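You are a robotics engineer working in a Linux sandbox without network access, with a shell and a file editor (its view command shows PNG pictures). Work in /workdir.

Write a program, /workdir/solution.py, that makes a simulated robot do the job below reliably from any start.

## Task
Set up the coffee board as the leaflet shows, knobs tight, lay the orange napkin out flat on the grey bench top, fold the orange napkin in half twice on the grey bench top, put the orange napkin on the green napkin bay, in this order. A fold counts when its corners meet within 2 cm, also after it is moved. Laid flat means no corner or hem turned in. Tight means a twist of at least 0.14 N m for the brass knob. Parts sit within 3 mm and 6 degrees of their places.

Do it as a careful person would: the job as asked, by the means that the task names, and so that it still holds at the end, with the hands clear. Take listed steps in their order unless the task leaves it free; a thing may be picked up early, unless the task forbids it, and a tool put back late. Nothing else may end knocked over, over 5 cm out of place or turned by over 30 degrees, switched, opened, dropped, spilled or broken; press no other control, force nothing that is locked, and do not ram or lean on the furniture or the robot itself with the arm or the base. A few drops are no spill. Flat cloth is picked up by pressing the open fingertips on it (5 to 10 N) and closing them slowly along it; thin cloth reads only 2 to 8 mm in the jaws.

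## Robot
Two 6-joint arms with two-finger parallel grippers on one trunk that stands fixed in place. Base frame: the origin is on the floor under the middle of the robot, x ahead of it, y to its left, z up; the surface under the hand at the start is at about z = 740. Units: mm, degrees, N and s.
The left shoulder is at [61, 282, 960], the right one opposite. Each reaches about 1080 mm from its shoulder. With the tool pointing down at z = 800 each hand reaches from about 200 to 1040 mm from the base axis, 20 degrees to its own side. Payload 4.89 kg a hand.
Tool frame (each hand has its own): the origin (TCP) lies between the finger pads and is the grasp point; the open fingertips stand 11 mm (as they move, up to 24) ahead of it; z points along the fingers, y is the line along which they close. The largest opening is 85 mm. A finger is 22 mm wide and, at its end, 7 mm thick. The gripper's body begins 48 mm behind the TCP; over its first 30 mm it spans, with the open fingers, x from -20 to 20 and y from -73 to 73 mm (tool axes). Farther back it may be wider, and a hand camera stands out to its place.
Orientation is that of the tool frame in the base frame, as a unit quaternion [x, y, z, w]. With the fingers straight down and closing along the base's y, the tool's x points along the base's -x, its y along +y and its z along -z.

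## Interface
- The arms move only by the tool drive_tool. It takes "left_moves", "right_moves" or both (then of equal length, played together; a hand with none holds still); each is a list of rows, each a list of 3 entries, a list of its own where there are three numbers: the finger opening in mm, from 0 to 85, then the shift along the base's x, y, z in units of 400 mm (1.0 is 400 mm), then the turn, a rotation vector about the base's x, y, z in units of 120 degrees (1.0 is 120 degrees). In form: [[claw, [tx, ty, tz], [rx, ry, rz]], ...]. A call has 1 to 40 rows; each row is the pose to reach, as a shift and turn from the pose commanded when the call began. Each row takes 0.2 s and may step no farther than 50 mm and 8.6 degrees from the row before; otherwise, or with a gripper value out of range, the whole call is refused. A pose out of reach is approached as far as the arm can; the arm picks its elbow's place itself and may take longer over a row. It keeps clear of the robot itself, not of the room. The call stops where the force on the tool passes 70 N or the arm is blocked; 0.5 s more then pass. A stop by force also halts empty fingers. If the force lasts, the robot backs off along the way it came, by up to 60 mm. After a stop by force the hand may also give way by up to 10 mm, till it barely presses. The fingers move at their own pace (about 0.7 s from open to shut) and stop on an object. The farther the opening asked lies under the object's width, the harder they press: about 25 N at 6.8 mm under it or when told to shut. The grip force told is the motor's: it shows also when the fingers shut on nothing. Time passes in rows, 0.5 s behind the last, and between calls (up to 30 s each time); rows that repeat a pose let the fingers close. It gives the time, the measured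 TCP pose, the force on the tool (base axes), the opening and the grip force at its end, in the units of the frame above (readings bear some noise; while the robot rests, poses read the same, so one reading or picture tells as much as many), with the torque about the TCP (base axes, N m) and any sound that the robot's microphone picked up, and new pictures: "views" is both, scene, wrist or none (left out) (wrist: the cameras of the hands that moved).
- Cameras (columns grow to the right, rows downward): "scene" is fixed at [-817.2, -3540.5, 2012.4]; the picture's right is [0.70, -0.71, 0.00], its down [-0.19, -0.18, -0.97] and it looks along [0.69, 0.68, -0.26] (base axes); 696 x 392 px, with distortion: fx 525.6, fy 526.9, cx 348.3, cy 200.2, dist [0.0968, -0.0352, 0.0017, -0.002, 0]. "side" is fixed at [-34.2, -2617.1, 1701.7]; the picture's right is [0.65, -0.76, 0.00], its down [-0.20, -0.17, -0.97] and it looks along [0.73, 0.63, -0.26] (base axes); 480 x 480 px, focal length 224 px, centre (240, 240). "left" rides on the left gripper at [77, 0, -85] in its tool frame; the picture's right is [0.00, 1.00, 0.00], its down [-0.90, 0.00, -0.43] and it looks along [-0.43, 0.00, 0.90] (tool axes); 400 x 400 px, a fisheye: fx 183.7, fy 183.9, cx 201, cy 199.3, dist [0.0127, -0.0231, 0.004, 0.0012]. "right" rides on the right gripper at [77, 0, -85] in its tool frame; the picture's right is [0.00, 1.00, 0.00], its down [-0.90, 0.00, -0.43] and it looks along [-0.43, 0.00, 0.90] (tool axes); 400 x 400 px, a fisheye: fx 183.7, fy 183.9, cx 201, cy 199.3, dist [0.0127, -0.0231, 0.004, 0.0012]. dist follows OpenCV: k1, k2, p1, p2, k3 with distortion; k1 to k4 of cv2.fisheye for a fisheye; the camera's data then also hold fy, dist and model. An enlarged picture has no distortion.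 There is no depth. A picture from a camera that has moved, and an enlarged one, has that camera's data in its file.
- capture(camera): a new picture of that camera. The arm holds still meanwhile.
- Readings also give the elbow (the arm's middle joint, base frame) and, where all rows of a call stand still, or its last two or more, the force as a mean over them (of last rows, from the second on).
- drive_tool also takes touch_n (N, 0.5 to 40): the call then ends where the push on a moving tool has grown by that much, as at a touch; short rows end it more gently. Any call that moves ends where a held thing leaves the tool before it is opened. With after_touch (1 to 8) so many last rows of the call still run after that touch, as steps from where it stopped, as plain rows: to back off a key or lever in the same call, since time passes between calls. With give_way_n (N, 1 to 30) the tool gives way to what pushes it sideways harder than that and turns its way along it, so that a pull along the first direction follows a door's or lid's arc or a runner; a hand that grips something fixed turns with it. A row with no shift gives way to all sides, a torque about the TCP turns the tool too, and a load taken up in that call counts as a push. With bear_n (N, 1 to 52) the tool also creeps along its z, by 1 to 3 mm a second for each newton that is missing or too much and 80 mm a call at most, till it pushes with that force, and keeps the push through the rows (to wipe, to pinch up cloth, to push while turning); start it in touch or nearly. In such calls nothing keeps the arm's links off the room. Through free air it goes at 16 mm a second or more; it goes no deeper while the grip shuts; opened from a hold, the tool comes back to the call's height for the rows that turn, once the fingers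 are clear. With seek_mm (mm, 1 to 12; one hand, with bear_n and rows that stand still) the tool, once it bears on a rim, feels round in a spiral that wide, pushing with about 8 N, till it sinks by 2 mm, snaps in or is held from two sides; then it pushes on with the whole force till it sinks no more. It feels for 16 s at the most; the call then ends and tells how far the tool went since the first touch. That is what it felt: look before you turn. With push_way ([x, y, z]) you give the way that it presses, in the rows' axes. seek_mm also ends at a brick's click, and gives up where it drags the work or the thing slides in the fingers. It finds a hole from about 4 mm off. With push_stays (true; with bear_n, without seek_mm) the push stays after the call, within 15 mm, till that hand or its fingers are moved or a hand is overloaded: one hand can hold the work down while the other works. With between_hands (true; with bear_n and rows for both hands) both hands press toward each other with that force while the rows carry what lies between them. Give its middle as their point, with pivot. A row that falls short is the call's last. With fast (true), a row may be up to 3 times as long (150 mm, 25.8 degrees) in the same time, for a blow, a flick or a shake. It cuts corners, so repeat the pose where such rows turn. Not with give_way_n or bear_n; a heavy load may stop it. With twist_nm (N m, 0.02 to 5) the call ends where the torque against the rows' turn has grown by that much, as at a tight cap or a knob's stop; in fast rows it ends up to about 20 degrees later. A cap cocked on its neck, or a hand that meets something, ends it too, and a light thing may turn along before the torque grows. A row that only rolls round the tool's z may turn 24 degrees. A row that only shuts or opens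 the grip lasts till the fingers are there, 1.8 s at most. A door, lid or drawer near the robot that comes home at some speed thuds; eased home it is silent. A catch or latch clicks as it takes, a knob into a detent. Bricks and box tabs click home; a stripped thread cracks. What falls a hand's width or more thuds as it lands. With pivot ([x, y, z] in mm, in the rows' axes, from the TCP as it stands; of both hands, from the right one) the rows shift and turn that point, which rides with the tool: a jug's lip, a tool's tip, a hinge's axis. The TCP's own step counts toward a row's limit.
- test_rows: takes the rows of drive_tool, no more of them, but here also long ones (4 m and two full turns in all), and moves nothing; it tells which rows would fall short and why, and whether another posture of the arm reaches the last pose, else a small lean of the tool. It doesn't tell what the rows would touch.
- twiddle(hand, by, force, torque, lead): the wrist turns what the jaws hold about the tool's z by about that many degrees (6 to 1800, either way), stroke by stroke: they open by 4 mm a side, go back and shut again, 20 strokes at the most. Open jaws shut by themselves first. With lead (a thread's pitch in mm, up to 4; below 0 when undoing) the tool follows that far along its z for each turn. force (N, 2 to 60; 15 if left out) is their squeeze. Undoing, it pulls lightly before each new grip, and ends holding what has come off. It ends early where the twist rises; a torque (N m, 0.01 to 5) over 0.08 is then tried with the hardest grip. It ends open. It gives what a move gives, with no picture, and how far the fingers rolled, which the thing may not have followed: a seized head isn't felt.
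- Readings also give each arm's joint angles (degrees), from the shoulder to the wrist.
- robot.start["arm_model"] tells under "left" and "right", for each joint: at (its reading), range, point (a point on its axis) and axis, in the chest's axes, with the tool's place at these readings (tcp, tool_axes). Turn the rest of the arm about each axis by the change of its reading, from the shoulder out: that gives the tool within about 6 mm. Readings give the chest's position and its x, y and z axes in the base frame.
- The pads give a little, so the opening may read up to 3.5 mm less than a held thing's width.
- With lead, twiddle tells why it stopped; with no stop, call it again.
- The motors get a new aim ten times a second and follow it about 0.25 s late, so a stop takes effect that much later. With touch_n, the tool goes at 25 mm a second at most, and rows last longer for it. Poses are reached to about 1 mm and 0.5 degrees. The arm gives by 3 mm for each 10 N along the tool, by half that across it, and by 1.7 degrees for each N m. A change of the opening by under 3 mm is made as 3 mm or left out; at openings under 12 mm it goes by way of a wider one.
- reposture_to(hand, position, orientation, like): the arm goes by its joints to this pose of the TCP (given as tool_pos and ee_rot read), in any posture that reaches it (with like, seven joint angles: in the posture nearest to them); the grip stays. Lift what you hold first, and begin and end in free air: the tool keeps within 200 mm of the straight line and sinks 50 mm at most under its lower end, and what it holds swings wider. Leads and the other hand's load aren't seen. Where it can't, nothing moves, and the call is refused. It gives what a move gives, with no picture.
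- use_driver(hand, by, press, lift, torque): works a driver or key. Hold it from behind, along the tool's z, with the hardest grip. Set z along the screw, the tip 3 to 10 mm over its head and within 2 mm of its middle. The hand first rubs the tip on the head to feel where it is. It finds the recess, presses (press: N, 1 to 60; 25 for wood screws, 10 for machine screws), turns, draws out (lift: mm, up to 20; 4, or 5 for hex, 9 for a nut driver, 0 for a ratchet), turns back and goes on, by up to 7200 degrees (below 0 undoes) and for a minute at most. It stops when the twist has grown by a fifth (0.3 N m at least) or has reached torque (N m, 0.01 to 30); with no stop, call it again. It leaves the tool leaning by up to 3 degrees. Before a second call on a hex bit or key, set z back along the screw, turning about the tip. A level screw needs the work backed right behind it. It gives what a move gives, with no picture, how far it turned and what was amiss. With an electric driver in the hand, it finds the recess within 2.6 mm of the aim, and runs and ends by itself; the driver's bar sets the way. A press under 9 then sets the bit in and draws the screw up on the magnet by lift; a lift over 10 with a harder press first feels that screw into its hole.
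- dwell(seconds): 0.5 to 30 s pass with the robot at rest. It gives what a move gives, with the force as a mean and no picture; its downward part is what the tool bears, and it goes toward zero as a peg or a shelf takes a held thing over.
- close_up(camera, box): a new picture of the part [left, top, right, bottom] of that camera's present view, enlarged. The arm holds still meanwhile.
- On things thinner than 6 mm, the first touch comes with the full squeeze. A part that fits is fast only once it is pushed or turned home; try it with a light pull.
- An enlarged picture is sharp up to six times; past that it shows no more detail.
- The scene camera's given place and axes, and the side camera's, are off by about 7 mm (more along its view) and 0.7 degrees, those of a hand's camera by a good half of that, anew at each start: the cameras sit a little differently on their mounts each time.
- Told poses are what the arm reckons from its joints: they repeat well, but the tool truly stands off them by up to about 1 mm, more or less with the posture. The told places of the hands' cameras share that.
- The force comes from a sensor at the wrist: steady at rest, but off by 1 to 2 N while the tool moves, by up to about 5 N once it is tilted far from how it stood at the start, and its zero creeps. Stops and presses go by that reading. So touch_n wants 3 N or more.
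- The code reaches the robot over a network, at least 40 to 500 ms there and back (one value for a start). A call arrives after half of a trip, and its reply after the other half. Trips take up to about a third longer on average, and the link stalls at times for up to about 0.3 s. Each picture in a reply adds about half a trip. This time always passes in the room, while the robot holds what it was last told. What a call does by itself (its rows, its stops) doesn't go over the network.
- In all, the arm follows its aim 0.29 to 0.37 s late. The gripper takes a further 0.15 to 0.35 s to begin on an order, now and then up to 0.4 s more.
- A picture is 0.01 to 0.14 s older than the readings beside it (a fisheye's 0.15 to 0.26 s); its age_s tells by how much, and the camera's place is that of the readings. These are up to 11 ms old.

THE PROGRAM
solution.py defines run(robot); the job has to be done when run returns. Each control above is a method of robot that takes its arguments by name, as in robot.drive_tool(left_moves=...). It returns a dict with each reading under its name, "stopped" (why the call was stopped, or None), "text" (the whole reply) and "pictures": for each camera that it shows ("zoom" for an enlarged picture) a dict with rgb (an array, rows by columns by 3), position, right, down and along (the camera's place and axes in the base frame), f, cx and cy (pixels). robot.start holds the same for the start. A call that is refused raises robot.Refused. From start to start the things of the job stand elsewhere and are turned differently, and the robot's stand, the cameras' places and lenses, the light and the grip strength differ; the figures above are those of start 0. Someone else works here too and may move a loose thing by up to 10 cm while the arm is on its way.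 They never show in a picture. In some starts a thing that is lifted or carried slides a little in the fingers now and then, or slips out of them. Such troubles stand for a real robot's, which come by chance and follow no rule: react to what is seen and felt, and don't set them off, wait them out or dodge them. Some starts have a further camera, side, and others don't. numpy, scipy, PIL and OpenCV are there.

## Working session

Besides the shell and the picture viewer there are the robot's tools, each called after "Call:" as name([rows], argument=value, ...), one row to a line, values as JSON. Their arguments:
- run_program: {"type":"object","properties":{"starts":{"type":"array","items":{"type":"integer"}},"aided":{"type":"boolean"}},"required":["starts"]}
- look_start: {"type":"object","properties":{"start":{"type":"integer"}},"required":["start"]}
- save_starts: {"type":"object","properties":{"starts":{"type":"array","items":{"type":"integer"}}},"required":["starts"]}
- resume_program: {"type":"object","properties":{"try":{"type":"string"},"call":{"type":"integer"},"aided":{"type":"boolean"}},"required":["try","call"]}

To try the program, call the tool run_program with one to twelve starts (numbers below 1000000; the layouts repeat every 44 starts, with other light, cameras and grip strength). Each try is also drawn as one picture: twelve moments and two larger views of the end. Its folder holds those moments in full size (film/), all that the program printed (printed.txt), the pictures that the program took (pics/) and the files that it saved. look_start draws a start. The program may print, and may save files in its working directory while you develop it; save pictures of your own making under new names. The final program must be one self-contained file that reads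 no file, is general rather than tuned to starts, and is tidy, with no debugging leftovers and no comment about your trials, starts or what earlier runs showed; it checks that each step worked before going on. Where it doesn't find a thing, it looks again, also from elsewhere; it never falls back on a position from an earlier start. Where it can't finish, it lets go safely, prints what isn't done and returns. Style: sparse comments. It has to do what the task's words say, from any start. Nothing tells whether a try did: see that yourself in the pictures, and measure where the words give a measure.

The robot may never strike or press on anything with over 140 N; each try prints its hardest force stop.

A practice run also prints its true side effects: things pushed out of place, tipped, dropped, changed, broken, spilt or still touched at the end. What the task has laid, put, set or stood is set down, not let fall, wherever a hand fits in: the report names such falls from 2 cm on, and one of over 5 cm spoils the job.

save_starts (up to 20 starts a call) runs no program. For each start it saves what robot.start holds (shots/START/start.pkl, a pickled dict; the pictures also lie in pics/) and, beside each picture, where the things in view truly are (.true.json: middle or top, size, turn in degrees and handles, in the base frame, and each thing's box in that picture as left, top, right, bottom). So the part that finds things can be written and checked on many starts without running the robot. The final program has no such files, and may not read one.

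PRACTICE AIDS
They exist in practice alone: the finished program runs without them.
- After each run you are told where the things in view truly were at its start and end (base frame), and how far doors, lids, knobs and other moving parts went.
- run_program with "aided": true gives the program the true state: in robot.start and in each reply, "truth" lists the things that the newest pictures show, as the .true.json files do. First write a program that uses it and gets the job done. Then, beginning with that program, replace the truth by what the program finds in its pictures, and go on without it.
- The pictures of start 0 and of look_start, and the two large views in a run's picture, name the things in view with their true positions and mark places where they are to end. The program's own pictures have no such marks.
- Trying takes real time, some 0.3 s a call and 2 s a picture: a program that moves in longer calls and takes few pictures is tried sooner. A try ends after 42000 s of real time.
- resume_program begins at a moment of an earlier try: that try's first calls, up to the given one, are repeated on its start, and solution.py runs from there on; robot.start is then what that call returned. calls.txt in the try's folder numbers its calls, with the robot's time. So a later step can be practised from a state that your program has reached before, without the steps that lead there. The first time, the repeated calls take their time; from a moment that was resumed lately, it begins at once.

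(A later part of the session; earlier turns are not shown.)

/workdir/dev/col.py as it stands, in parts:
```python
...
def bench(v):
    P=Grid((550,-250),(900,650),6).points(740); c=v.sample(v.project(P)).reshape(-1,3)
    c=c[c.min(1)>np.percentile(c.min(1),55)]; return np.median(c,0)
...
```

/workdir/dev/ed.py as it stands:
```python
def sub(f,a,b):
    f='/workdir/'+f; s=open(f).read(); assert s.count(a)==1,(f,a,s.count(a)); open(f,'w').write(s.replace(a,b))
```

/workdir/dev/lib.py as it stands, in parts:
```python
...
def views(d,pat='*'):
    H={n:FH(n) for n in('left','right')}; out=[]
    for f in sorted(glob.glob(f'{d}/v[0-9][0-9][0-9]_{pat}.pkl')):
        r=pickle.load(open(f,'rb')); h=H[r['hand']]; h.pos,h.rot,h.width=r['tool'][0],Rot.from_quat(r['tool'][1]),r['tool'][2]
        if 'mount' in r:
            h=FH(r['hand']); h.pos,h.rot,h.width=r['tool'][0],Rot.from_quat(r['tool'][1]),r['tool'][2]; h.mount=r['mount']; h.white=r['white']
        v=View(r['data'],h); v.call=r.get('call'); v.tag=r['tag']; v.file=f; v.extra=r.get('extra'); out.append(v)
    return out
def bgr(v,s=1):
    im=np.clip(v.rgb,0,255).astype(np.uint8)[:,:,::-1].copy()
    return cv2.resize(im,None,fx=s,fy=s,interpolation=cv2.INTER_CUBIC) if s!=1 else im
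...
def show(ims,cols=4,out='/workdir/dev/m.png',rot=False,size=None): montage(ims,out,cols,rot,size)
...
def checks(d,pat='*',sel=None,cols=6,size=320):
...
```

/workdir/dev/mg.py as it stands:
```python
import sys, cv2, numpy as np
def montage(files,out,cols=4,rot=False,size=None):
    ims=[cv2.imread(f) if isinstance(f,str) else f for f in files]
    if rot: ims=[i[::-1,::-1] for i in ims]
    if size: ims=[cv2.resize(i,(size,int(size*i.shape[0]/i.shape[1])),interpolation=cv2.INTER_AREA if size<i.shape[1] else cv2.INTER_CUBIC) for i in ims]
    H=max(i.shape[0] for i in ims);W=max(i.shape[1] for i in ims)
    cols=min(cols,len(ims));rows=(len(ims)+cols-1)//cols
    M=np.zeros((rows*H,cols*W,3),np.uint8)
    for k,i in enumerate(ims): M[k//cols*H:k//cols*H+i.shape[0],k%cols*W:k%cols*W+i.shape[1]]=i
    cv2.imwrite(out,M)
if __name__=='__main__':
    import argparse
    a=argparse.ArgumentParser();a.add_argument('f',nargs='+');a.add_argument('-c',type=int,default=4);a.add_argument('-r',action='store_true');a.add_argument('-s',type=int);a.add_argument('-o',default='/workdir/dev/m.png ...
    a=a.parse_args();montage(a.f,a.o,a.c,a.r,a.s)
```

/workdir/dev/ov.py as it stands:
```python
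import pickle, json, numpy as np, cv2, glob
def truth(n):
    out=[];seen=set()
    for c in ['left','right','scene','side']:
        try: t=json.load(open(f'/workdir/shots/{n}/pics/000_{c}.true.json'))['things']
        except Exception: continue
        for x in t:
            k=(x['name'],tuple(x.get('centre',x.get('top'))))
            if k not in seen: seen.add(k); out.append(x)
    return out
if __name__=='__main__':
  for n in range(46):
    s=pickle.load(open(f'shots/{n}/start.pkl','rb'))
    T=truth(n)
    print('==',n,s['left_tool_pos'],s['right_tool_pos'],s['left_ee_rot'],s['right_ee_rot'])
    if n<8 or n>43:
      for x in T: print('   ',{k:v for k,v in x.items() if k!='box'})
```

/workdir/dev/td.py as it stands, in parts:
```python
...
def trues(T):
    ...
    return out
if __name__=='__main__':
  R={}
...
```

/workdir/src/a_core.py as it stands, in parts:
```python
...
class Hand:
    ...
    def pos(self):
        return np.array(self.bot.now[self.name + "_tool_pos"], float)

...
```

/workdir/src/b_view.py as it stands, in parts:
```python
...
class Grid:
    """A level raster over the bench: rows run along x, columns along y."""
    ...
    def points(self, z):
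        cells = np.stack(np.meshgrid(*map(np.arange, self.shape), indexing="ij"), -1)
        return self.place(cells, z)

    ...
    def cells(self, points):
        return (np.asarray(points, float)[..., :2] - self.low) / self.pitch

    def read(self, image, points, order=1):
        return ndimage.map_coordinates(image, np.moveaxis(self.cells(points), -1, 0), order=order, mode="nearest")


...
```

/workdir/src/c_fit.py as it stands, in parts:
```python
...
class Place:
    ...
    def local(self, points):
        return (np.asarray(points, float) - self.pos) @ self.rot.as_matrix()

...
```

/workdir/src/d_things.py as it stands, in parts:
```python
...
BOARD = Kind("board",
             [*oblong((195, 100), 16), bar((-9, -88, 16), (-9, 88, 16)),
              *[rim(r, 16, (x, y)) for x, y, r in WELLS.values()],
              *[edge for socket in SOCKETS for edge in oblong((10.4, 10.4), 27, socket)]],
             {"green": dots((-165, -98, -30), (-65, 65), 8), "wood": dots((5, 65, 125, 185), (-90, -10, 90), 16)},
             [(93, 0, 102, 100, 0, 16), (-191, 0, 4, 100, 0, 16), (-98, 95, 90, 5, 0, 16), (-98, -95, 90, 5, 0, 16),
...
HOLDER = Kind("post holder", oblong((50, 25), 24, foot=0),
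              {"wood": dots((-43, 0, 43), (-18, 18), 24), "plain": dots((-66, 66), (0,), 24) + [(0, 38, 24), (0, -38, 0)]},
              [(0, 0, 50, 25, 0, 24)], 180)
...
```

Call:
run_program(starts=[0,15,3], aided=true)

```text
start 0: the program ran to its end; ended at 232 s after 150 calls; force stops 0; side effects: none; picture: runs/015_start0/film.png
truly, at the start (base frame, mm): coffee board middle [759.0, 265.0, 753.0], turned -93.0 degrees; stand bridge middle [826.0, -71.0, 745.0], turned -98.0 degrees; coffee dripper middle [536.0, 181.0, 771.0], turned 98.0 degrees; stand post middle [753.0, -211.0, 811.0], turned -98.0 degrees; stand post middle [744.0, -266.0, 811.0], turned -98.0 degrees; mesh filter middle [588.0, 301.0, 762.0], turned -90.0 degrees; enamel mug middle [656.0, 616.0, 770.0], turned 142.0 degrees; sugar pot middle [586.0, 404.0, 760.0], turned -62.0 degrees; milk pot middle [557.0, 95.0, 767.0], turned 105.0 degrees; small water glass middle [548.0, 21.0, 771.0], turned 79.0 degrees; sugar pot lid middle [559.0, 484.0, 752.0], turned -28.0 degrees; brass knob middle [649.0, -250.0, 748.0], turned -103.0 degrees; brass knob middle [765.0, -371.0, 748.0], turned -37.0 degrees; orange napkin middle [670.0, -99.0, 757.0], its own corners [[773.0, -19.0, 746.0], [762.0, -67.0, 742.0], [583.0, -179.0, 741.0], [547.0, -65.0, 741.0]], 35% lying open; grey bench top top [830.0, 50.0, 740.0], turned -90.0 degrees; green napkin bay top [764.0, 363.0, 748.0], turned -93.0 degrees
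truly, at the end (base frame, mm): coffee board middle [759.0, 265.0, 753.0], turned -93.0 degrees; stand bridge middle [826.0, -71.0, 745.0], turned -98.0 degrees; coffee dripper middle [536.0, 181.0, 771.0], turned 98.0 degrees; stand post middle [775.0, 5.0, 754.0], turned 172.0 degrees; stand post middle [745.0, -266.0, 811.0], turned -99.0 degrees; mesh filter middle [588.0, 301.0, 762.0], turned -90.0 degrees; enamel mug middle [656.0, 616.0, 770.0], turned 142.0 degrees; sugar pot middle [586.0, 404.0, 760.0], turned -62.0 degrees; milk pot middle [557.0, 95.0, 767.0], turned 105.0 degrees; small water glass middle [548.0, 21.0, 771.0], turned 79.0 degrees; sugar pot lid middle [559.0, 484.0, 752.0], turned -28.0 degrees; brass knob middle [765.0, -371.0, 748.0], turned -37.0 degrees; orange napkin middle [663.0, -76.0, 753.0], its own corners [[735.0, 50.0, 750.0], [751.0, -34.0, 747.0], [597.0, -187.0, 741.0], [539.0, -69.0, 741.0]], 36% lying open; grey bench top top [830.0, 50.0, 740.0], turned -90.0 degrees; green napkin bay top [764.0, 363.0, 748.0], turned -93.0 degrees

start 15: the program ran to its end; ended at 328 s after 202 calls; force stops 0; side effects: none; picture: runs/015_start15/film.png
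truly, at the start (base frame, mm): coffee board middle [766.0, 414.0, 753.0], turned -90.0 degrees; stand bridge middle [789.0, 120.0, 745.0], turned -77.0 degrees; coffee dripper middle [567.0, 402.0, 771.0], turned -37.0 degrees; stand post middle [869.0, -22.0, 811.0], turned -101.0 degrees; stand post middle [858.0, -77.0, 811.0], turned -101.0 degrees; mesh filter middle [704.0, 812.0, 762.0], turned -7.0 degrees; enamel mug middle [554.0, 517.0, 770.0], turned 115.0 degrees; sugar pot middle [595.0, 643.0, 760.0], turned -115.0 degrees; milk pot middle [563.0, 210.0, 767.0], turned -90.0 degrees; small water glass middle [528.0, 145.0, 771.0], turned 153.0 degrees; sugar pot lid middle [610.0, 806.0, 752.0], turned -33.0 degrees; brass knob middle [791.0, -84.0, 748.0], turned -161.0 degrees; brass knob middle [969.0, -79.0, 748.0], turned 8.0 degrees; orange napkin middle [617.0, 22.0, 755.0], its own corners [[697.0, 132.0, 741.0], [711.0, 57.0, 745.0], [524.0, -33.0, 741.0], [579.0, 49.0, 766.0]], 28% lying open; grey bench top top [830.0, 250.0, 740.0], turned -90.0 degrees; green napkin bay top [765.0, 512.0, 748.0], turned -90.0 degrees
truly, at the end (base frame, mm): coffee board middle [766.0, 414.0, 753.0], turned -90.0 degrees; stand bridge middle [789.0, 120.0, 745.0], turned -77.0 degrees; coffee dripper middle [567.0, 402.0, 771.0], turned -37.0 degrees; stand post middle [814.0, 379.0, 813.0], turned -180.0 degrees; stand post middle [815.0, 264.0, 813.0], turned -90.0 degrees; mesh filter middle [704.0, 812.0, 762.0], turned -7.0 degrees; enamel mug middle [554.0, 517.0, 770.0], turned 115.0 degrees; sugar pot middle [595.0, 643.0, 760.0], turned -115.0 degrees; milk pot middle [563.0, 210.0, 767.0], turned -90.0 degrees; small water glass middle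 [528.0, 145.0, 771.0], turned 153.0 degrees; sugar pot lid middle [610.0, 806.0, 752.0], turned -33.0 degrees; brass knob middle [791.0, -84.0, 748.0], turned -161.0 degrees; brass knob middle [969.0, -79.0, 748.0], turned 8.0 degrees; orange napkin middle [617.0, 22.0, 755.0], its own corners [[697.0, 132.0, 741.0], [711.0, 57.0, 745.0], [524.0, -33.0, 741.0], [579.0, 49.0, 766.0]], 28% lying open; grey bench top top [830.0, 250.0, 740.0], turned -90.0 degrees; green napkin bay top [765.0, 512.0, 748.0], turned -90.0 degrees

start 3: the program ran to its end; ended at 1052 s after 408 calls; force stops 0; side effects: none; picture: runs/015_start3/film.png
truly, at the start (base frame, mm): coffee board middle [706.0, 348.0, 753.0], turned -92.0 degrees; stand bridge middle [756.0, 41.0, 745.0], turned -104.0 degrees; coffee dripper middle [520.0, 282.0, 771.0], turned 93.0 degrees; stand post middle [680.0, -117.0, 811.0], turned -75.0 degrees; stand post middle [694.0, -171.0, 811.0], turned -75.0 degrees; mesh filter middle [508.0, 379.0, 762.0], turned -94.0 degrees; enamel mug middle [493.0, 477.0, 770.0], turned -103.0 degrees; sugar pot middle [660.0, 608.0, 760.0], turned -85.0 degrees; milk pot middle [517.0, 180.0, 767.0], turned -136.0 degrees; small water glass middle [473.0, -4.0, 771.0], turned -165.0 degrees; sugar pot lid middle [559.0, 703.0, 752.0], turned -52.0 degrees; brass knob middle [771.0, -146.0, 748.0], turned -51.0 degrees; brass knob middle [866.0, -326.0, 748.0], turned 168.0 degrees; orange napkin middle [613.0, -6.0, 757.0], its own corners [[687.0, 113.0, 742.0], [696.0, 36.0, 741.0], [516.0, -89.0, 741.0], [591.0, 20.0, 774.0]], 30% lying open; grey bench top top [780.0, 150.0, 740.0], turned -90.0 degrees; green napkin bay top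 [709.0, 446.0, 748.0], turned -92.0 degrees
truly, at the end (base frame, mm): coffee board middle [706.0, 348.0, 753.0], turned -92.0 degrees; stand bridge middle [750.0, 254.0, 863.0], turned -92.0 degrees; coffee dripper middle [751.0, 254.0, 887.0], turned 152.0 degrees; stand post middle [752.0, 311.0, 813.0], turned -4.0 degrees; stand post middle [748.0, 196.0, 813.0], turned -95.0 degrees; mesh filter middle [750.0, 254.0, 898.0], turned -37.0 degrees; enamel mug middle [740.0, 255.0, 778.0], turned -93.0 degrees; sugar pot middle [647.0, 318.0, 768.0], turned 149.0 degrees; milk pot middle [644.0, 254.0, 775.0], turned -93.0 degrees; small water glass middle [641.0, 192.0, 779.0], turned -77.0 degrees; sugar pot lid middle [647.0, 318.0, 793.0], turned -129.0 degrees; brass knob middle [748.0, 196.0, 876.0], turned -21.0 degrees; brass knob middle [752.0, 311.0, 876.0], turned 176.0 degrees; orange napkin middle [613.0, -6.0, 757.0], its own corners [[687.0, 113.0, 742.0], [696.0, 36.0, 741.0], [516.0, -89.0, 741.0], [591.0, 20.0, 774.0]], 30% lying open; grey bench top top [780.0, 150.0, 740.0], turned -90.0 degrees; green napkin bay top [709.0, 446.0, 748.0], turned -92.0 degrees
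```

```bash
cd /workdir; grep -v '^   check' runs/015_start3/log.txt | cut -c1-330 | sed -n '18,200p' | grep -v '^left_\|^right_\|^chest\|^time' | cut -c1-260
```

```text
glass [472.52  -4.46 740.  ] 0.0
milk pot [517.83 179.81 740.  ] 0.0
route post left [-74.76   0.  ] [-2.09  0.  ]  [752.34 310.9  748.  ]
 seen post [ 679.98 -116.21  746.  ] moved [0.09 0.79 0.  ] [err [-0.0, 0.8, 0.0] yaw 0.0 truetilt 0]
 gripped post 14.0 [-0.24 -0.56 -0.01] [ 0.5 -0.3  0. ] 22.9
 held post 14.0 change [-1.46  0.03  0.27] [ 0.  -0.7 -0. ] 0.56 [err [0.7, 0.7, 7.3] yaw 1.0 truetilt 0]
 board [ 0.14  0.33 -0.16] 0.02 0.02 0.94
 above [ 0.36  0.19 23.44] [-0.01 -0.17  0.11] [ 0.1  0.  -0.2]
 down post 7.24 [ 0.56 -0.01  7.24] [0.6 0.3 0.5] stopped in row 14 (left hand): the force on the tool changed by as much as was asked; the commanded pose now lies on the row's line, as far along as the tool got
 after post [-0.78 -0.24  0.  ] [{'name': 'stand post', 'centre': [752.0, 311.0, 813.0], 'size': [14.0, 14.0, 130.0], 'yaw': -2.0, 'tilt': 0, 'foot_top_z': [748.0, 878.0]}, {'name': 'stand post', 'centre': [694.0, -171.0, 811.0], 'size': [14.0, 14.0, 130.0], '
route post left [15.14  0.  ] [-2.09  0.  ]  [748.14 195.98 748.  ]
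 seen post [ 694.12 -170.67  746.  ] moved [-0.12  0.2   0.  ] [err [0.1, 0.3, 0.0] yaw 0.6 truetilt 0]
 gripped post 14.0 [ 0.02 -0.05  0.29] [ 0.  -0.1  0.6] 18.7
 held post 14.0 change [-0.58 -0.34 -0.03] [-0.   -0.23 -0.  ] 0.62 [err [1.1, -0.5, -0.4] yaw -0.1 truetilt 0]
 board [0.26 0.19 0.06] 0.0 0.09 0.88
 above [ 0.09 -0.51 23.23] [-0.23  0.08 -0.04] [0.3 0.  0.1]
 down post 0.03 [0.19 0.19 0.03] [0.7 0.  0.8] stopped in row 19 (left hand): the force on the tool changed by as much as was asked; the commanded pose now lies on the row's line, as far along as the tool got
 after post [-0.59 -0.16  0.  ] [{'name': 'stand post', 'centre': [752.0, 311.0, 813.0], 'size': [14.0, 14.0, 130.0], 'yaw': -2.0, 'tilt': 0, 'foot_top_z': [748.0, 878.0]}, {'name': 'stand post', 'centre': [748.0, 196.0, 813.0], 'size': [14.0, 14.0, 130.0], 'y
route mug left [-68.07   0.  ] [-57.09   0.  ]  [750.24 253.44 752.  ]
 seen mug [504.08 474.44 740.  ] moved [-0.16  0.32  0.  ] [err [0.8, -0.2, 0.0] yaw -0.2 truetilt 0]
 gripped mug 57.6 [0.72 0.36 0.93] [0.8 0.3 2.1] 29.3
 held mug 57.6 change [-0.07 -0.09  0.03] [ 0.   -0.25 -0.57] 0.83 [err [0.8, -0.5, 0.2] yaw 0.5 truetilt 0]
 board [0.49 0.6  0.3 ] 0.14 0.05 0.8
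 above [-0.81  0.1   7.67] [-0.12  0.09  0.09] [ 0.1 -0.4 -0.3]
 down mug -3.83 [ 0.09 -0.1  -3.83] [0.1 0.1 0.5] stopped in row 11 (left hand): the force on the tool changed by as much as was asked; the commanded pose now lies on the row's line, as far along as the tool got
 after mug [0.13 0.3  0.  ] [{'name': 'enamel mug', 'centre': [740.0, 255.0, 778.0], 'size': [58.0, 79.0, 60.0], 'yaw': -93.0, 'tilt': 0, 'foot_top_z': [748.0, 808.0]}]
route bridge left [75.87  0.  ] [87.91  0.  ]  [750.24 253.44 858.03]
 seen bridge [755.71  40.25 740.  ] moved [ 0.05 -0.09  0.  ] [err [-0.3, -0.7, 0.0] yaw -0.1 truetilt 0]
 gripped bridge 68.0 [-0.31 -0.65  0.05] [0.  0.1 0.9] 28.9
 held bridge 68.0 change [-0.27  0.11  0.77] [-0.  -0.4 -0. ] 0.68 [err [0.3, -0.0, 0.1] yaw -0.3 truetilt 0]
 board [ 0.28  0.13 -0.34] -0.02 0.13 0.62
 above [ 0.03 -0.01 24.1 ] [-0.48  0.25  0.31] [ 0.1 -0.6 -0.2]
 down bridge -0.5 [ 0.73  0.19 -0.5 ] [-0.5 -0.2  0.9] stopped in row 20 (left hand): the force on the tool changed by as much as was asked; the commanded pose now lies on the row's line, as far along as the tool got
 after bridge [0.49 0.07 0.  ] [{'name': 'stand bridge', 'centre': [751.0, 254.0, 863.0], 'size': [140.0, 68.0, 10.0], 'yaw': -92.0, 'tilt': 0, 'foot_top_z': [858.0, 868.0]}]
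route knob right [0. 0.] [-2.09  0.  ] relay [820. -50. 740.]
 seen knob [ 865.85 -326.5   740.  ] moved [-0.24 -0.28  0.  ] [err [-0.1, -0.5, 0.0] yaw 12.0 truetilt 0]
 gripped knob 21.6 [-0.05  0.   -0.46] [ 0.2 -0.3 -0.2] 29.1
 held knob 21.6 change [ 0.17 -0.1  -0.64] [0.   0.67 0.  ] 0.61 [err [0.0, 0.4, 0.9] yaw 12.1 truetilt 0]
 above [0.09 0.1  3.64] [0.24 0.32 0.15] [-0.1 -0.9 -0.5]
 down knob 0.74 [0.49 0.1  0.74] [ 0.3 -1.1  0.6] stopped in row 5 (right hand): the force on the tool changed by as much as was asked; the commanded pose now lies on the row's line, as far along as the tool got
 after knob [-0.01 -0.46  0.  ] [{'name': 'brass knob', 'centre': [771.0, -146.0, 748.0], 'size': [22.0, 22.0, 17.0], 'yaw': -51.0, 'tilt': 0, 'foot_top_z': [740.0, 757.0]}, {'name': 'brass knob', 'centre': [821.0, -50.0, 748.0], 'size': [22.0, 22.0, 17.0], 'y
route knob left [-2.09  0.  ] [12.91  0.  ]  [752.34 310.9  875.03]
 seen knob [820.4  -50.02 740.74] moved [ 0.4  -0.02  0.  ] [err [-0.6, -0.0, 0.7] yaw -77.1 truetilt 0]
 gripped knob 21.6 [-0.2   0.12 -0.  ] [0.4 0.4 0. ] 29.3
 held knob 21.6 change [-0.75 -0.14  0.39] [-0.    0.29  0.  ] 0.69 [err [-0.3, -0.3, 1.0] yaw -77.3 truetilt 0]
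 board [0.43 0.47 0.16] 0.05 0.04 0.73
 above [-0.12 -0.95  6.63] [ 0.06  0.07 -0.28] [ 0.3  0.2 -0.2]
 down knob -0.67 [ 0.28  0.05 -0.67] [0.3 0.5 0.3] stopped in row 8 (left hand): the force on the tool changed by as much as was asked; the commanded pose now lies on the row's line, as far along as the tool got
head pan, tilt: [10.8, 49.7]
fingers rolled: 1060.0
strokes: 7
head pan, tilt: [10.8, 49.7]
fingers rolled: 900.0
strokes: 6
head pan, tilt: [10.8, 49.7]
fingers rolled: 215.0
strokes: 4
stopped: the twist at the wrist rose to the torque asked for
 after knob None [{'name': 'brass knob', 'centre': [771.0, -146.0, 748.0], 'size': [22.0, 22.0, 17.0], 'yaw': -51.0, 'tilt': 0, 'foot_top_z': [740.0, 757.0]}, {'name': 'brass knob', 'centre': [752.0, 311.0, 876.0], 'size': [22.0, 22.0, 17.0], 'yaw': 175.0, 'ti
route knob left [15.  0.] [12.91  0.  ]  [748.14 195.98 875.03]
refind knob
missing []
route knob left [15.  0.] [12.91  0.  ]  [748.14 195.98 875.03]
refind knob
missing []
route knob left [15.  0.] [12.91  0.  ]  [748.14 195.98 875.03]
refind knob
missing []
route knob left [15.  0.] [12.91  0.  ]  [748.14 195.98 875.03]
refind knob
missing []
route knob left [15.  0.] [12.91  0.  ]  [748.14 195.98 875.03]
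refind knob
missing []
route knob right [-15.   0.] [-2.09  0.  ] relay [790. -80. 740.]
 seen knob [ 774.95 -228.56  740.  ] moved [-2.13 -0.76  0.  ] [err [-0.0, -0.6, 0.0] yaw 37.0 truetilt 0]
 gripped knob 21.6 [-0.05  0.66  0.44] [ 0.9 -0.1 -0.6] 29.3
 held knob 21.6 change [-0.57 -0.39  0.08] [ 0.    0.94 -0.  ] 0.76 [err [-0.0, -0.5, -0.6] yaw 36.8 truetilt 0]
 above [-0.16 -0.63  4.84] [ 0.13 -0.13  0.15] [ 0.1 -0.6 -0.6]
 down knob -0.26 [-0.06  0.27 -0.26] [ 1.  -0.8  0. ] stopped in row 7 (right hand): the force on the tool changed by as much as was asked; the commanded pose now lies on the row's line, as far along as the tool got
 after knob [-0.91  0.15  0.  ] [{'name': 'brass knob', 'centre': [789.0, -79.0, 748.0], 'size': [22.0, 22.0, 17.0], 'yaw': -24.0, 'tilt': 0, 'foot_top_z': [740.0, 757.0]}, {'name': 'brass knob', 'centre': [752.0, 311.0, 876.0], 'size': [22.0, 22.0, 17.0], 'ya
route knob left [-2.09  0.  ] [12.91  0.  ]  [748.14 195.98 875.03]
 seen knob [789.73 -79.44 739.74] moved [-0.27  0.56  0.  ] [err [0.7, -0.4, -0.3] yaw -68.1 truetilt 0]
 gripped knob 21.6 [ 0.37  0.14 -0.  ] [0.7 0.1 1.4] 29.4
 held knob 21.6 change [ 0.37 -0.09 -0.57] [0.   0.91 0.  ] 0.84 [err [0.4, 0.0, 0.2] yaw -68.3 truetilt 1]
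 board [ 0.08  0.26 -0.33] -0.02 0.06 0.75
 above [-0.21 -0.23  7.28] [ 0.2   0.12 -0.05] [0.  0.  0.4]
 down knob -0.62 [-0.21 -0.13 -0.62] [0.5 0.3 0.9] stopped in row 9 (left hand): the force on the tool changed by as much as was asked; the commanded pose now lies on the row's line, as far along as the tool got
head pan, tilt: [10.8, 49.7]
fingers rolled: 1070.0
strokes: 7
```

```bash
cd /workdir; for s in 0 15; do echo == $s; grep -v '^   check' runs/015_start$s/log.txt | tail -22 | cut -c1-220; done
```

```text
== 0
 down post 1.27 [0.55 0.41 1.27] [0.3 0.  0.9] stopped in row 5 (right hand): the force on the tool changed by as much as was asked; the commanded pose now lies on the row's line, as far along as the tool got
 after post None [{'name': 'stand post', 'centre': [775.0, 5.0, 754.0], 'size': [14.0, 14.0, 130.0], 'yaw': 172.0, 'tilt': 84, 'foot_top_z': [741.0, 768.0]}, {'name': 'stand post', 'centre': [745.0, -266.0, 811.0], 'size
route post left [-2.95  0.  ] [-2.95  0.  ]  [804.25 227.07 748.  ]
refind post
missing ['post']
TROUBLE Traceback (most recent call last):
  File "solution.py", line 1159, in run
    set_up_board(sc)
    ~~~~~~~~~~~~^^^^
  File "solution.py", line 1102, in set_up_board
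    install(scene, post, Place((*socket, 8)), 19)
    ~~~~~~~^^^^^^^^^^^^^^^^^^^^^^^^^^^^^^^^^^^^^^
  File "solution.py", line 1080, in install
    if not take(scene, hand, thing, taking):
           ~~~~^^^^^^^^^^^^^^^^^^^^^^^^^^^^
  File "solution.py", line 992, in take
    refind(scene, thing)
    ~~~~~~^^^^^^^^^^^^^^
  File "solution.py", line 980, in refind
    raise Trouble(f"the {thing.kind.name} is lost")
<run_path>.Trouble: the post is lost

== 15
refind mug
missing []
route mug left [-100.27    0.  ] [55.5  0. ]  [813.58 322.14 752.  ]
refind mug
missing []
route mug left [-100.2    0. ] [55.5  0. ]  [813.58 322.14 752.  ]
refind mug
missing []
route mug left [-100.25    0.  ] [55.5  0. ]  [813.58 322.14 752.  ]
refind mug
missing []
TROUBLE Traceback (most recent call last):
  File "solution.py", line 1159, in run
    set_up_board(sc)
    ~~~~~~~~~~~~^^^^
  File "solution.py", line 1103, in set_up_board
    install(scene, scene.one(MUG), Place((*WELLS["mug"][:2], 12)), 4)
    ~~~~~~~^^^^^^^^^^^^^^^^^^^^^^^^^^^^^^^^^^^^^^^^^^^^^^^^^^^^^^^^^^
  File "solution.py", line 1096, in install
    raise Trouble(f"the {thing.kind.name} could not be put in its place")
<run_path>.Trouble: the mug could not be put in its place
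```

```bash
cd /workdir; sed -i 's/stopped in row \([0-9]*\) (.*//' runs/015_*/log.txt; grep -v '^   check' runs/015_start3/log.txt | grep -v '^left_\|^right_\|^chest\|^time\|^head\|^left joint' | tail -50 | grep -v 'seen\|above\|board' | cut -c1-200; grep twiddle runs/015_start3/trace.txt | cut -c1-420; echo; grep -v '^   check' runs/015_start0/log.txt | sed -n '18,34p' | cut -c1-200; grep 'check mug' runs/015_start15/log.txt | head -5
```

```text
stopped: the twist at the wrist rose to the torque asked for
 after knob None [{'name': 'brass knob', 'centre': [748.0, 196.0, 876.0], 'size': [22.0, 22.0, 17.0], 'yaw': -21.0, 'tilt': 0, 'foot_top_z': [868.0, 885.0]}, {'name': 'brass knob', 'centre': [753.0, 3
route dripper left [-60.   0.] [-2.09  0.  ]  [750.24 253.44 856.53]
 gripped dripper 72.4 [ 0.07 -0.54  0.48] [0.1 0.5 0.2] 26.8
 held dripper 72.4 change [ 0.47  0.35 -0.28] [-0.   -0.03 -0.  ] 0.95 [err [-0.5, 0.2, 0.9] yaw 87.4 truetilt 1]
 down dripper -0.05 [-0.09  0.13 -0.05] [ 0.  -0.1  0.6] 
 after dripper [0.05 0.14 0.  ] [{'name': 'coffee dripper', 'centre': [751.0, 254.0, 887.0], 'size': [73.0, 73.0, 62.0], 'yaw': 152.0, 'tilt': 0, 'foot_top_z': [856.0, 918.0]}]
route filter left [0. 0.] [57.91  0.  ]  [750.24 253.44 876.53]
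 gripped filter 75.6 [0.19 0.14 0.14] [-0.1  0.1  4. ] 29.1
 held filter 75.6 change [-0.38 -0.37  0.24] [ 0.   -0.18 -0.  ] 0.71 [err [0.7, 0.5, -0.3] yaw -85.3 truetilt 0]
 down filter -0.87 [-0.27  0.41 -0.87] [0.5 0.2 1.3] 
 after filter [-0.64  0.43  0.  ] [{'name': 'mesh filter', 'centre': [750.0, 254.0, 898.0], 'size': [76.0, 76.0, 45.0], 'yaw': -37.0, 'tilt': 0, 'foot_top_z': [876.0, 921.0]}]
route sugar pot left [75.  0.] [-47.09   0.  ]  [646.52 317.77 752.  ]
 gripped sugar pot 45.2 [-0.07 -0.17 -0.04] [0.7 0.6 0.7] 28.9
 held sugar pot 44.8 change [-0.86 -0.01  0.41] [ 0.   -0.38  0.  ] 0.79 [err [0.5, -0.6, -0.1] yaw 88.5 truetilt 0]
 down sugar pot -4.22 [ 0.45 -0.09 -4.22] [0.1 0.8 1. ] 
 after sugar pot [-0.32  0.23  0.  ] [{'name': 'sugar pot', 'centre': [647.0, 319.0, 768.0], 'size': [46.0, 46.0, 40.0], 'yaw': 149.0, 'tilt': 0, 'foot_top_z': [748.0, 788.0]}]
route milk pot left [0. 0.] [42.91  0.  ]  [644.18 253.81 752.  ]
 gripped milk pot 40.8 [0.73 0.01 0.04] [0.5 0.5 0.8] 29.3
 held milk pot 40.8 change [-0.24  0.05  0.27] [ 0.   -0.22 -0.  ] 0.77 [err [0.1, 0.2, -0.9] yaw -44.3 truetilt 0]
 down milk pot -4.36 [ 0.01 -0.3  -4.36] [0.7 0.3 0.8] 
 after milk pot [-0.29 -0.57  0.  ] [{'name': 'milk pot', 'centre': [644.0, 254.0, 775.0], 'size': [42.0, 42.0, 55.0], 'yaw': -93.0, 'tilt': 0, 'foot_top_z': [748.0, 803.0]}]
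route glass right [-30.   0.] [57.91  0.  ]  [641.92 191.85 752.  ]
 gripped glass 40.0 [-0.22 -0.91  0.54] [ 0.  -0.1  0.2] 23.0
 held glass 40.0 change [-0.44  0.12  0.65] [ 0.   -0.21  0.  ] 0.68 [err [0.3, 0.3, -0.5] yaw -15.0 truetilt 1]
 down glass -4.75 [-0.21  0.33 -4.75] [ 0.5 -0.5  1.5] 
 after glass [-0.3   0.01  0.  ] [{'name': 'small water glass', 'centre': [641.0, 192.0, 779.0], 'size': [42.0, 42.0, 62.0], 'yaw': -77.0, 'tilt': 0, 'foot_top_z': [748.0, 810.0]}]
route lid left [0. 0.] [-77.09   0.  ]  [646.52 317.77 786.  ]
 gripped lid 13.6 [-0.02 -0.19 -0.01] [1.1 0.1 0.4] 29.9
 held lid 13.6 change [-0.05 -0.03 -0.15] [-0.   -0.19  0.  ] 0.84 [err [0.1, 0.5, -0.1] yaw 53.0 truetilt 0]
 down lid 1.05 [ 0.12 -0.12  1.05] [ 0.5  0.1 -0.2] 
 after lid None [{'name': 'sugar pot lid', 'centre': [647.0, 318.0, 793.0], 'size': [48.0, 48.0, 24.0], 'yaw': -129.0, 'tilt': 0, 'foot_top_z': [781.0, 805.0]}]
185 t=376.6 rt=380 twiddle {'hand': 'left', 'by': 1800, 'force': 20, 'torque': 0.2, 'lead': 1.0} left [752.3, 312.3, 900.7] w=32.8 F=[0.4, 0.1, -0.2]  ['head pan, tilt: [10.8, 49.7]', 'fingers rolled: 1060.0', 'strokes: 7']
186 t=438.3 rt=459 twiddle {'hand': 'left', 'by': 1800, 'force': 20, 'torque': 0.2, 'lead': 1.0} left [752.8, 312.7, 898.5] w=32.8 F=[0.5, -0.6, 0.5]  ['head pan, tilt: [10.8, 49.7]', 'fingers rolled: 900.0', 'strokes: 6']
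187 t=473.5 rt=507 twiddle {'hand': 'left', 'by': 1800, 'force': 20, 'torque': 0.2, 'lead': 1.0} left [752.8, 311.8, 898.2] w=33.2 F=[0.3, -0.7, -0.2] STOP:the twist at the wrist rose to the torque asked for ['head pan, tilt: [10.8, 49.7]', 'fingers rolled: 215.0', 'strokes: 4', 'stopped: the twist at the wrist rose to the torque asked for']
306 t=783.0 rt=820 twiddle {'hand': 'left', 'by': 1800, 'force': 20, 'torque': 0.2, 'lead': 1.0} left [747.4, 196.7, 898.4] w=32.4 F=[-0.3, -0.5, 0.9]  ['head pan, tilt: [10.8, 49.7]', 'fingers rolled: 1070.0', 'strokes: 7']
307 t=844.4 rt=907 twiddle {'hand': 'left', 'by': 1800, 'force': 20, 'torque': 0.2, 'lead': 1.0} left [747.4, 195.8, 895.5] w=32.4 F=[0.3, 0.3, 0.2]  ['head pan, tilt: [10.8, 49.7]', 'fingers rolled: 900.0', 'strokes: 6']
308 t=877.9 rt=954 twiddle {'hand': 'left', 'by': 1800, 'force': 20, 'torque': 0.2, 'lead': 1.0} left [747.5, 196.5, 894.9] w=32.4 F=[0.1, 0.5, 0.4] STOP:the twist at the wrist rose to the torque asked for ['head pan, tilt: [10.8, 49.7]', 'fingers rolled: 203.0', 'strokes: 4', 'stopped: the twist at the wrist rose to the torque asked for']

knob [ 647.73 -249.59  740.  ] 0.0
dripper [535.32 180.74 740.  ] 0.0
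route post right [81.69  0.  ] [-2.95  0.  ] relay [700.  10. 740.]
 seen post [ 751.92 -211.46  746.  ] moved [ 0.99 -0.82  0.  ] [err [-1.1, -0.5, 0.0] yaw -0.3 truetilt 0]
 gripped post 14.0 [-0.19 -0.13 -0.41] [-0.8  0.1  0.1] 20.3
 held post 14.0 change [-0.38  0.52 -0.17] [ 0.   -0.17 -0.  ] 0.6 [err [-1.0, -0.6, 0.5] yaw -0.7 truetilt 0]
 above [-0.05  0.21  3.87] [ 0.1  -0.54 -0.19] [ 0.3  0.2 -0.2]
 down post 1.27 [0.55 0.41 1.27] [0.3 0.  0.9] 
 after post None [{'name': 'stand post', 'centre': [775.0, 5.0, 754.0], 'size': [14.0, 14.0, 130.0], 'yaw': 172.0, 'tilt': 84, 'foot_top_z': [741.0, 768.0]}, {'name': 'stand post', 'centre': [745.0, -
route post left [-2.95  0.  ] [-2.95  0.  ]  [804.25 227.07 748.  ]
refind post
missing ['post']
TROUBLE Traceback (most recent call last):
  File "solution.py", line 1159, in run
    set_up_board(sc)
    ~~~~~~~~~~~~^^^^
  File "solution.py", line 1102, in set_up_board
   check mug [537.7  456.66 740.  ] 148.8 0.18 0.46
   check mug [606.2  -34.35 740.  ] 159.7 0.2 0.46
   check mug [697.25  69.   740.  ] -25.3 0.12 0.53
   check mug [691.05  -6.49 740.  ] -165.0 0.12 0.24
   check mug [526.79 460.52 740.  ] 134.4 0.15 0.46
```

View /workdir/runs/015_start0/film.png

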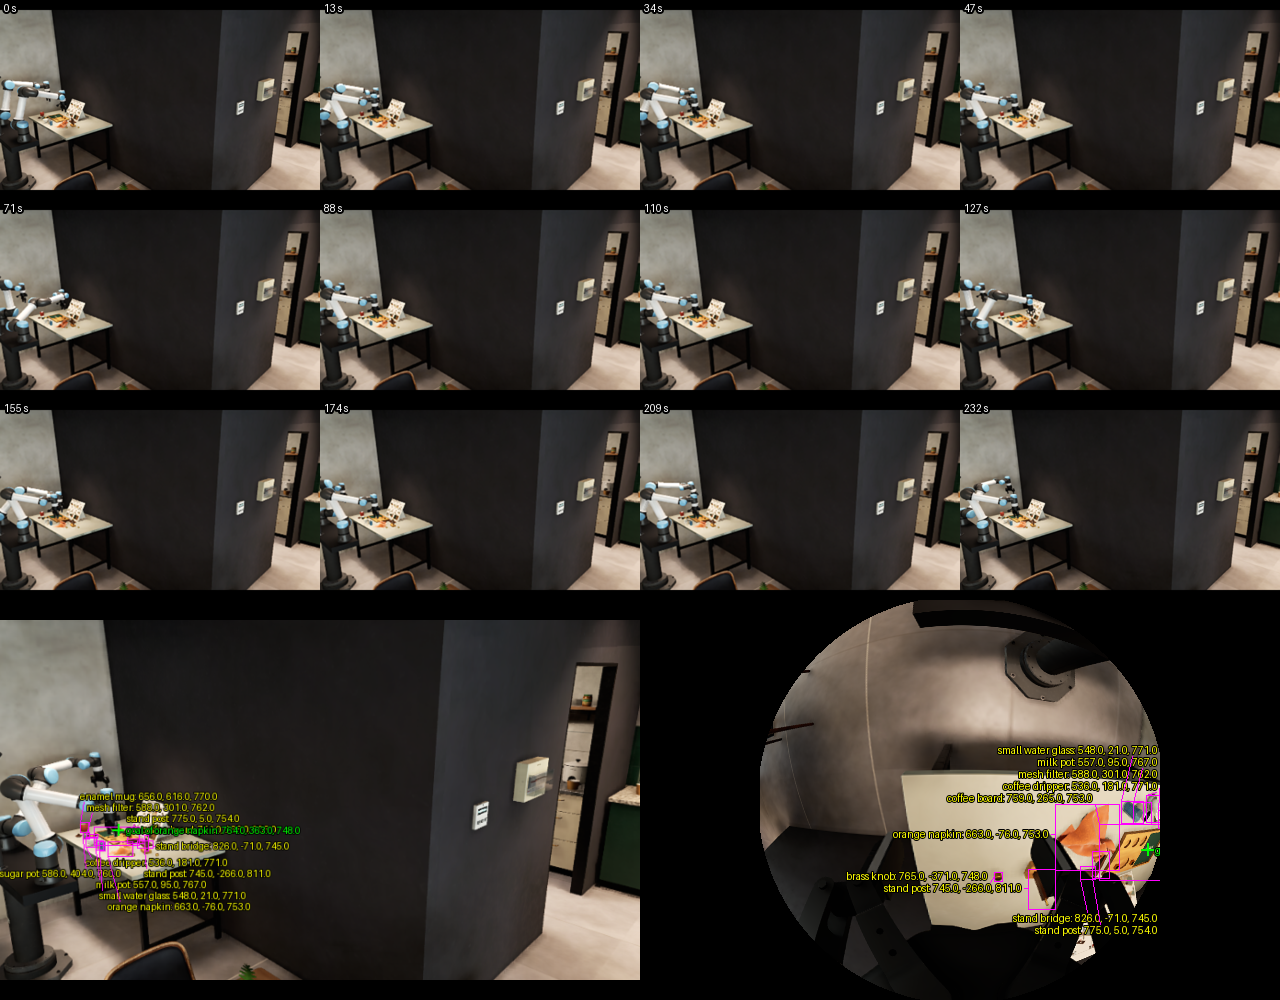

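```bash
cd /workdir; grep -A12 'after knob None' runs/015_start3/log.txt | head -14 | cut -c1-120;  grep -B1 -A3 'refind mug' runs/015_start15/log.txt | head -12 | cut -c1-120; cat > dev/t1.py <<'E'
exec(open('/workdir/dev/lib.py').read())
a=checks('runs/015_start0','*post')[-60:]
names=[os.path.basename(v.file) for v in views('runs/015_start0','*post')]; print(names[:12])
ims=checks('runs/015_start0','held_post')+[bgr(v) for v in views('runs/015_start0','scan')][2:5]
m=checks('runs/015_start15','mug'); ims+=m[-4:]
k=checks('runs/015_start3','knob'); print(len(k)); ims+=k[6:14]
show(ims,4,size=360)
E
python3 dev/t1.py
```

```text
 after knob None [{'name': 'brass knob', 'centre': [771.0, -146.0, 748.0], 'size': [22.0, 22.0, 17.0], 'yaw': -51.0, 'ti
route knob left [15.  0.] [12.91  0.  ]  [748.14 195.98 875.03]
   check knob [ 771.29 -145.69  740.  ] 0.0 0.79 0.33
refind knob
   check knob [ 773.63 -146.98  740.  ] 0.0 0.48 0.67
   check knob [ 774.82 -147.6   740.  ] 0.0 0.49 0.83
   check knob [481.7  404.78 740.  ] 0.0 0.16 0.47
   check knob [505.81 434.55 740.  ] 0.0 0.2 0.3
   check knob [ 772.97 -149.14  740.  ] 0.0 0.45 0.83
   check knob [829.32 224.68 740.  ] 0.0 0.32 0.17
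   check knob [ 771.11 -146.08  740.  ] 0.0 0.73 1.0
missing []
route knob left [15.  0.] [12.91  0.  ]  [748.14 195.98 875.03]
--
   check mug [544.18 512.3  740.  ] 115.0 0.86 0.27
refind mug
   check mug [533.73  57.17 740.  ] 134.9 0.23 0.35
   check mug [543.78 511.83 740.  ] 114.7 0.94 0.96
missing []
--
   check mug [544.18 512.08 740.  ] 115.0 0.87 0.33
refind mug
   check mug [543.54 511.97 740.  ] 114.8 0.94 0.98
missing []
route mug left [-100.21    0.  ] [55.5  0. ]  [813.58 322.14 752.  ]
   check mug [544.09 512.18 740.  ] 115.1 0.88 0.21
['v022_post.pkl', 'v034_post.pkl', 'v035_post.pkl', 'v050_post.pkl', 'v051_held_post.pkl', 'v052_post.pkl', 'v053_post.pkl', 'v055_post.pkl', 'v056_post.pkl', 'v057_post.pkl', 'v059_post.pkl', 'v060_post.pkl']
39
```

View /workdir/dev/m.png

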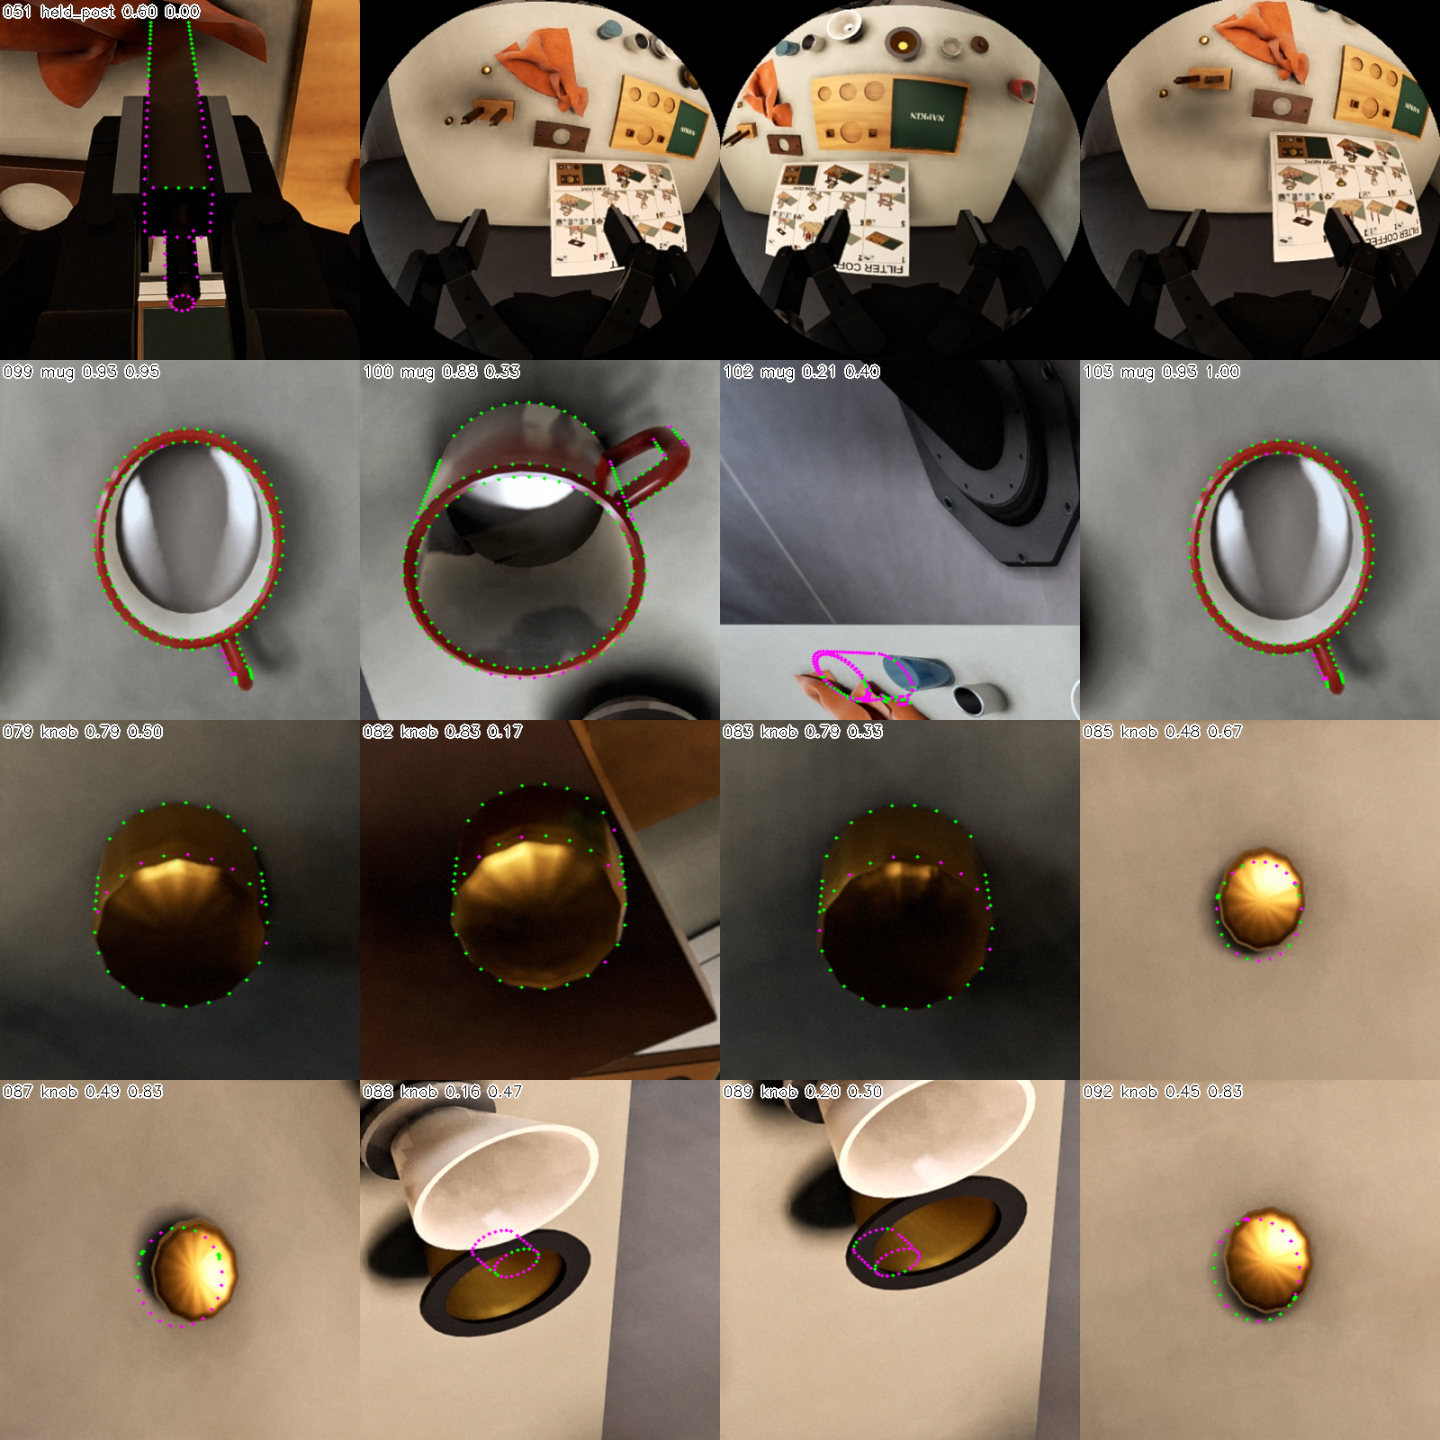

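```bash
cd /workdir
cat > dev/t2.py <<'E'
exec(open('/workdir/dev/td.py').read().split("if __name__")[0])
ims=[]
for n in range(44):
    T=truth(n); TT=trues(T); nm={t['name']:t for t in T}
    b=TT[BOARD][0]; bench=nm['grey bench top']; c=bench.get('top',bench.get('centre'))
    h=TT.get(HOLDER,[None])[0]
    g=Grid((380,-700),(1250,950),4.0); P=g.points(740)
    free=(abs(P[...,0]-c[0])<355)&(abs(P[...,1]-c[1])<645)
    L=b.local(P); free&=~((abs(L[...,0])<195)&(abs(L[...,1])<100))
    free&=~((L[...,1]>120)&(L[...,0]<400))  # leaflet zone, conservative
    if h is not None: L=h.local(P); free&=~((abs(L[...,0])<50)&(abs(L[...,1])<25))
    d=ndimage.distance_transform_cdt(free,'chessboard')*4.0*2
    ok=(P[...,0]<800)&(P[...,1]>-230)&(P[...,1]<300)
    k=np.unravel_index(np.argmax(d*ok),d.shape)
    nap=nm['orange napkin']
    print(n,'front',c[0]-355,'board',b.pos[:2].astype(int),'holder',None if h is None else h.pos[:2].astype(int),'sq',d[k],P[k][:2],'nap',nap['centre'][:2]) if n%2==0 else None
    im=np.dstack([free*255]*3).astype(np.uint8); cv2.rectangle(im,(int(k[1]-34),int(k[0]-34)),(int(k[1]+34),int(k[0]+34)),(0,0,255),1); cv2.circle(im,tuple(g.cells(nap['centre'])[::-1].astype(int).tolist()),4,(0,128,255),-1); cv2.line(im,(175,0),(175,20),(255,0,0),2)
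    im=im[::-1,::-1].copy(); cv2.putText(im,f'{n} {d[k]:.0f}',(3,14),0,.5,(0,200,0),2); ims.append(im)
show(ims,6,size=260)
E
python3 dev/t2.py
```

```text
0 front 475.0 board [759 265] holder [ 748 -238] sq 256.0 [ 600. -108.] nap [670.0, -99.0]
2 front 475.0 board [751 244] holder [ 904 -141] sq 392.0 [ 668. -228.] nap [630.0, -192.0]
4 front 525.0 board [783 249] holder [ 845 -161] sq 288.0 [ 668. -228.] nap [665.0, -188.0]
6 front 475.0 board [744 375] holder [819 -98] sq 304.0 [ 624. -228.] nap [603.0, -75.0]
8 front 425.0 board [703 230] holder [ 902 -205] sq 416.0 [ 632. -228.] nap [580.0, -154.0]
10 front 475.0 board [754 394] holder [938 -76] sq 424.0 [ 684. -228.] nap [602.0, -31.0]
12 front 475.0 board [772 204] holder [ 754 -285] sq 256.0 [ 600. -228.] nap [657.0, -128.0]
14 front 425.0 board [711 326] holder [ 880 -121] sq 416.0 [ 632. -228.] nap [599.0, -18.0]
16 front 425.0 board [718 345] holder [ 785 -137] sq 328.0 [ 588. -228.] nap [553.0, -49.0]
18 front 425.0 board [702 273] holder [ 885 -166] sq 384.0 [ 616. -228.] nap [615.0, -65.0]
20 front 475.0 board [749 391] holder [844 -55] sq 344.0 [ 644. -228.] nap [650.0, 26.0]
22 front 425.0 board [723 378] holder [ 838 -111] sq 376.0 [ 612. -228.] nap [594.0, -11.0]
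24 front 475.0 board [749 267] holder [ 831 -215] sq 336.0 [ 640. -228.] nap [606.0, -141.0]
26 front 425.0 board [717 333] holder [ 724 -165] sq 272.0 [ 560. -228.] nap [556.0, -26.0]
28 front 425.0 board [717 329] holder [ 703 -129] sq 256.0 [ 552. -228.] nap [570.0, -62.0]
30 front 425.0 board [692 470] holder [866 -51] sq 408.0 [ 628. -192.] nap [590.0, 62.0]
32 front 425.0 board [717 242] holder [ 726 -240] sq 256.0 [ 552. -228.] nap [545.0, -96.0]
34 front 425.0 board [690 350] holder [890 -68] sq 376.0 [ 612. -228.] nap [602.0, -32.0]
36 front 475.0 board [763 410] holder [731 -67] sq 232.0 [ 588. -228.] nap [640.0, 12.0]
38 front 425.0 board [696 296] holder [ 785 -254] sq 344.0 [596. -72.] nap [590.0, -138.0]
40 front 425.0 board [720 391] holder [ 736 -104] sq 280.0 [ 564. -228.] nap [573.0, 10.0]
42 front 425.0 board [710 339] holder [ 798 -109] sq 352.0 [ 600. -228.] nap [577.0, -83.0]
```

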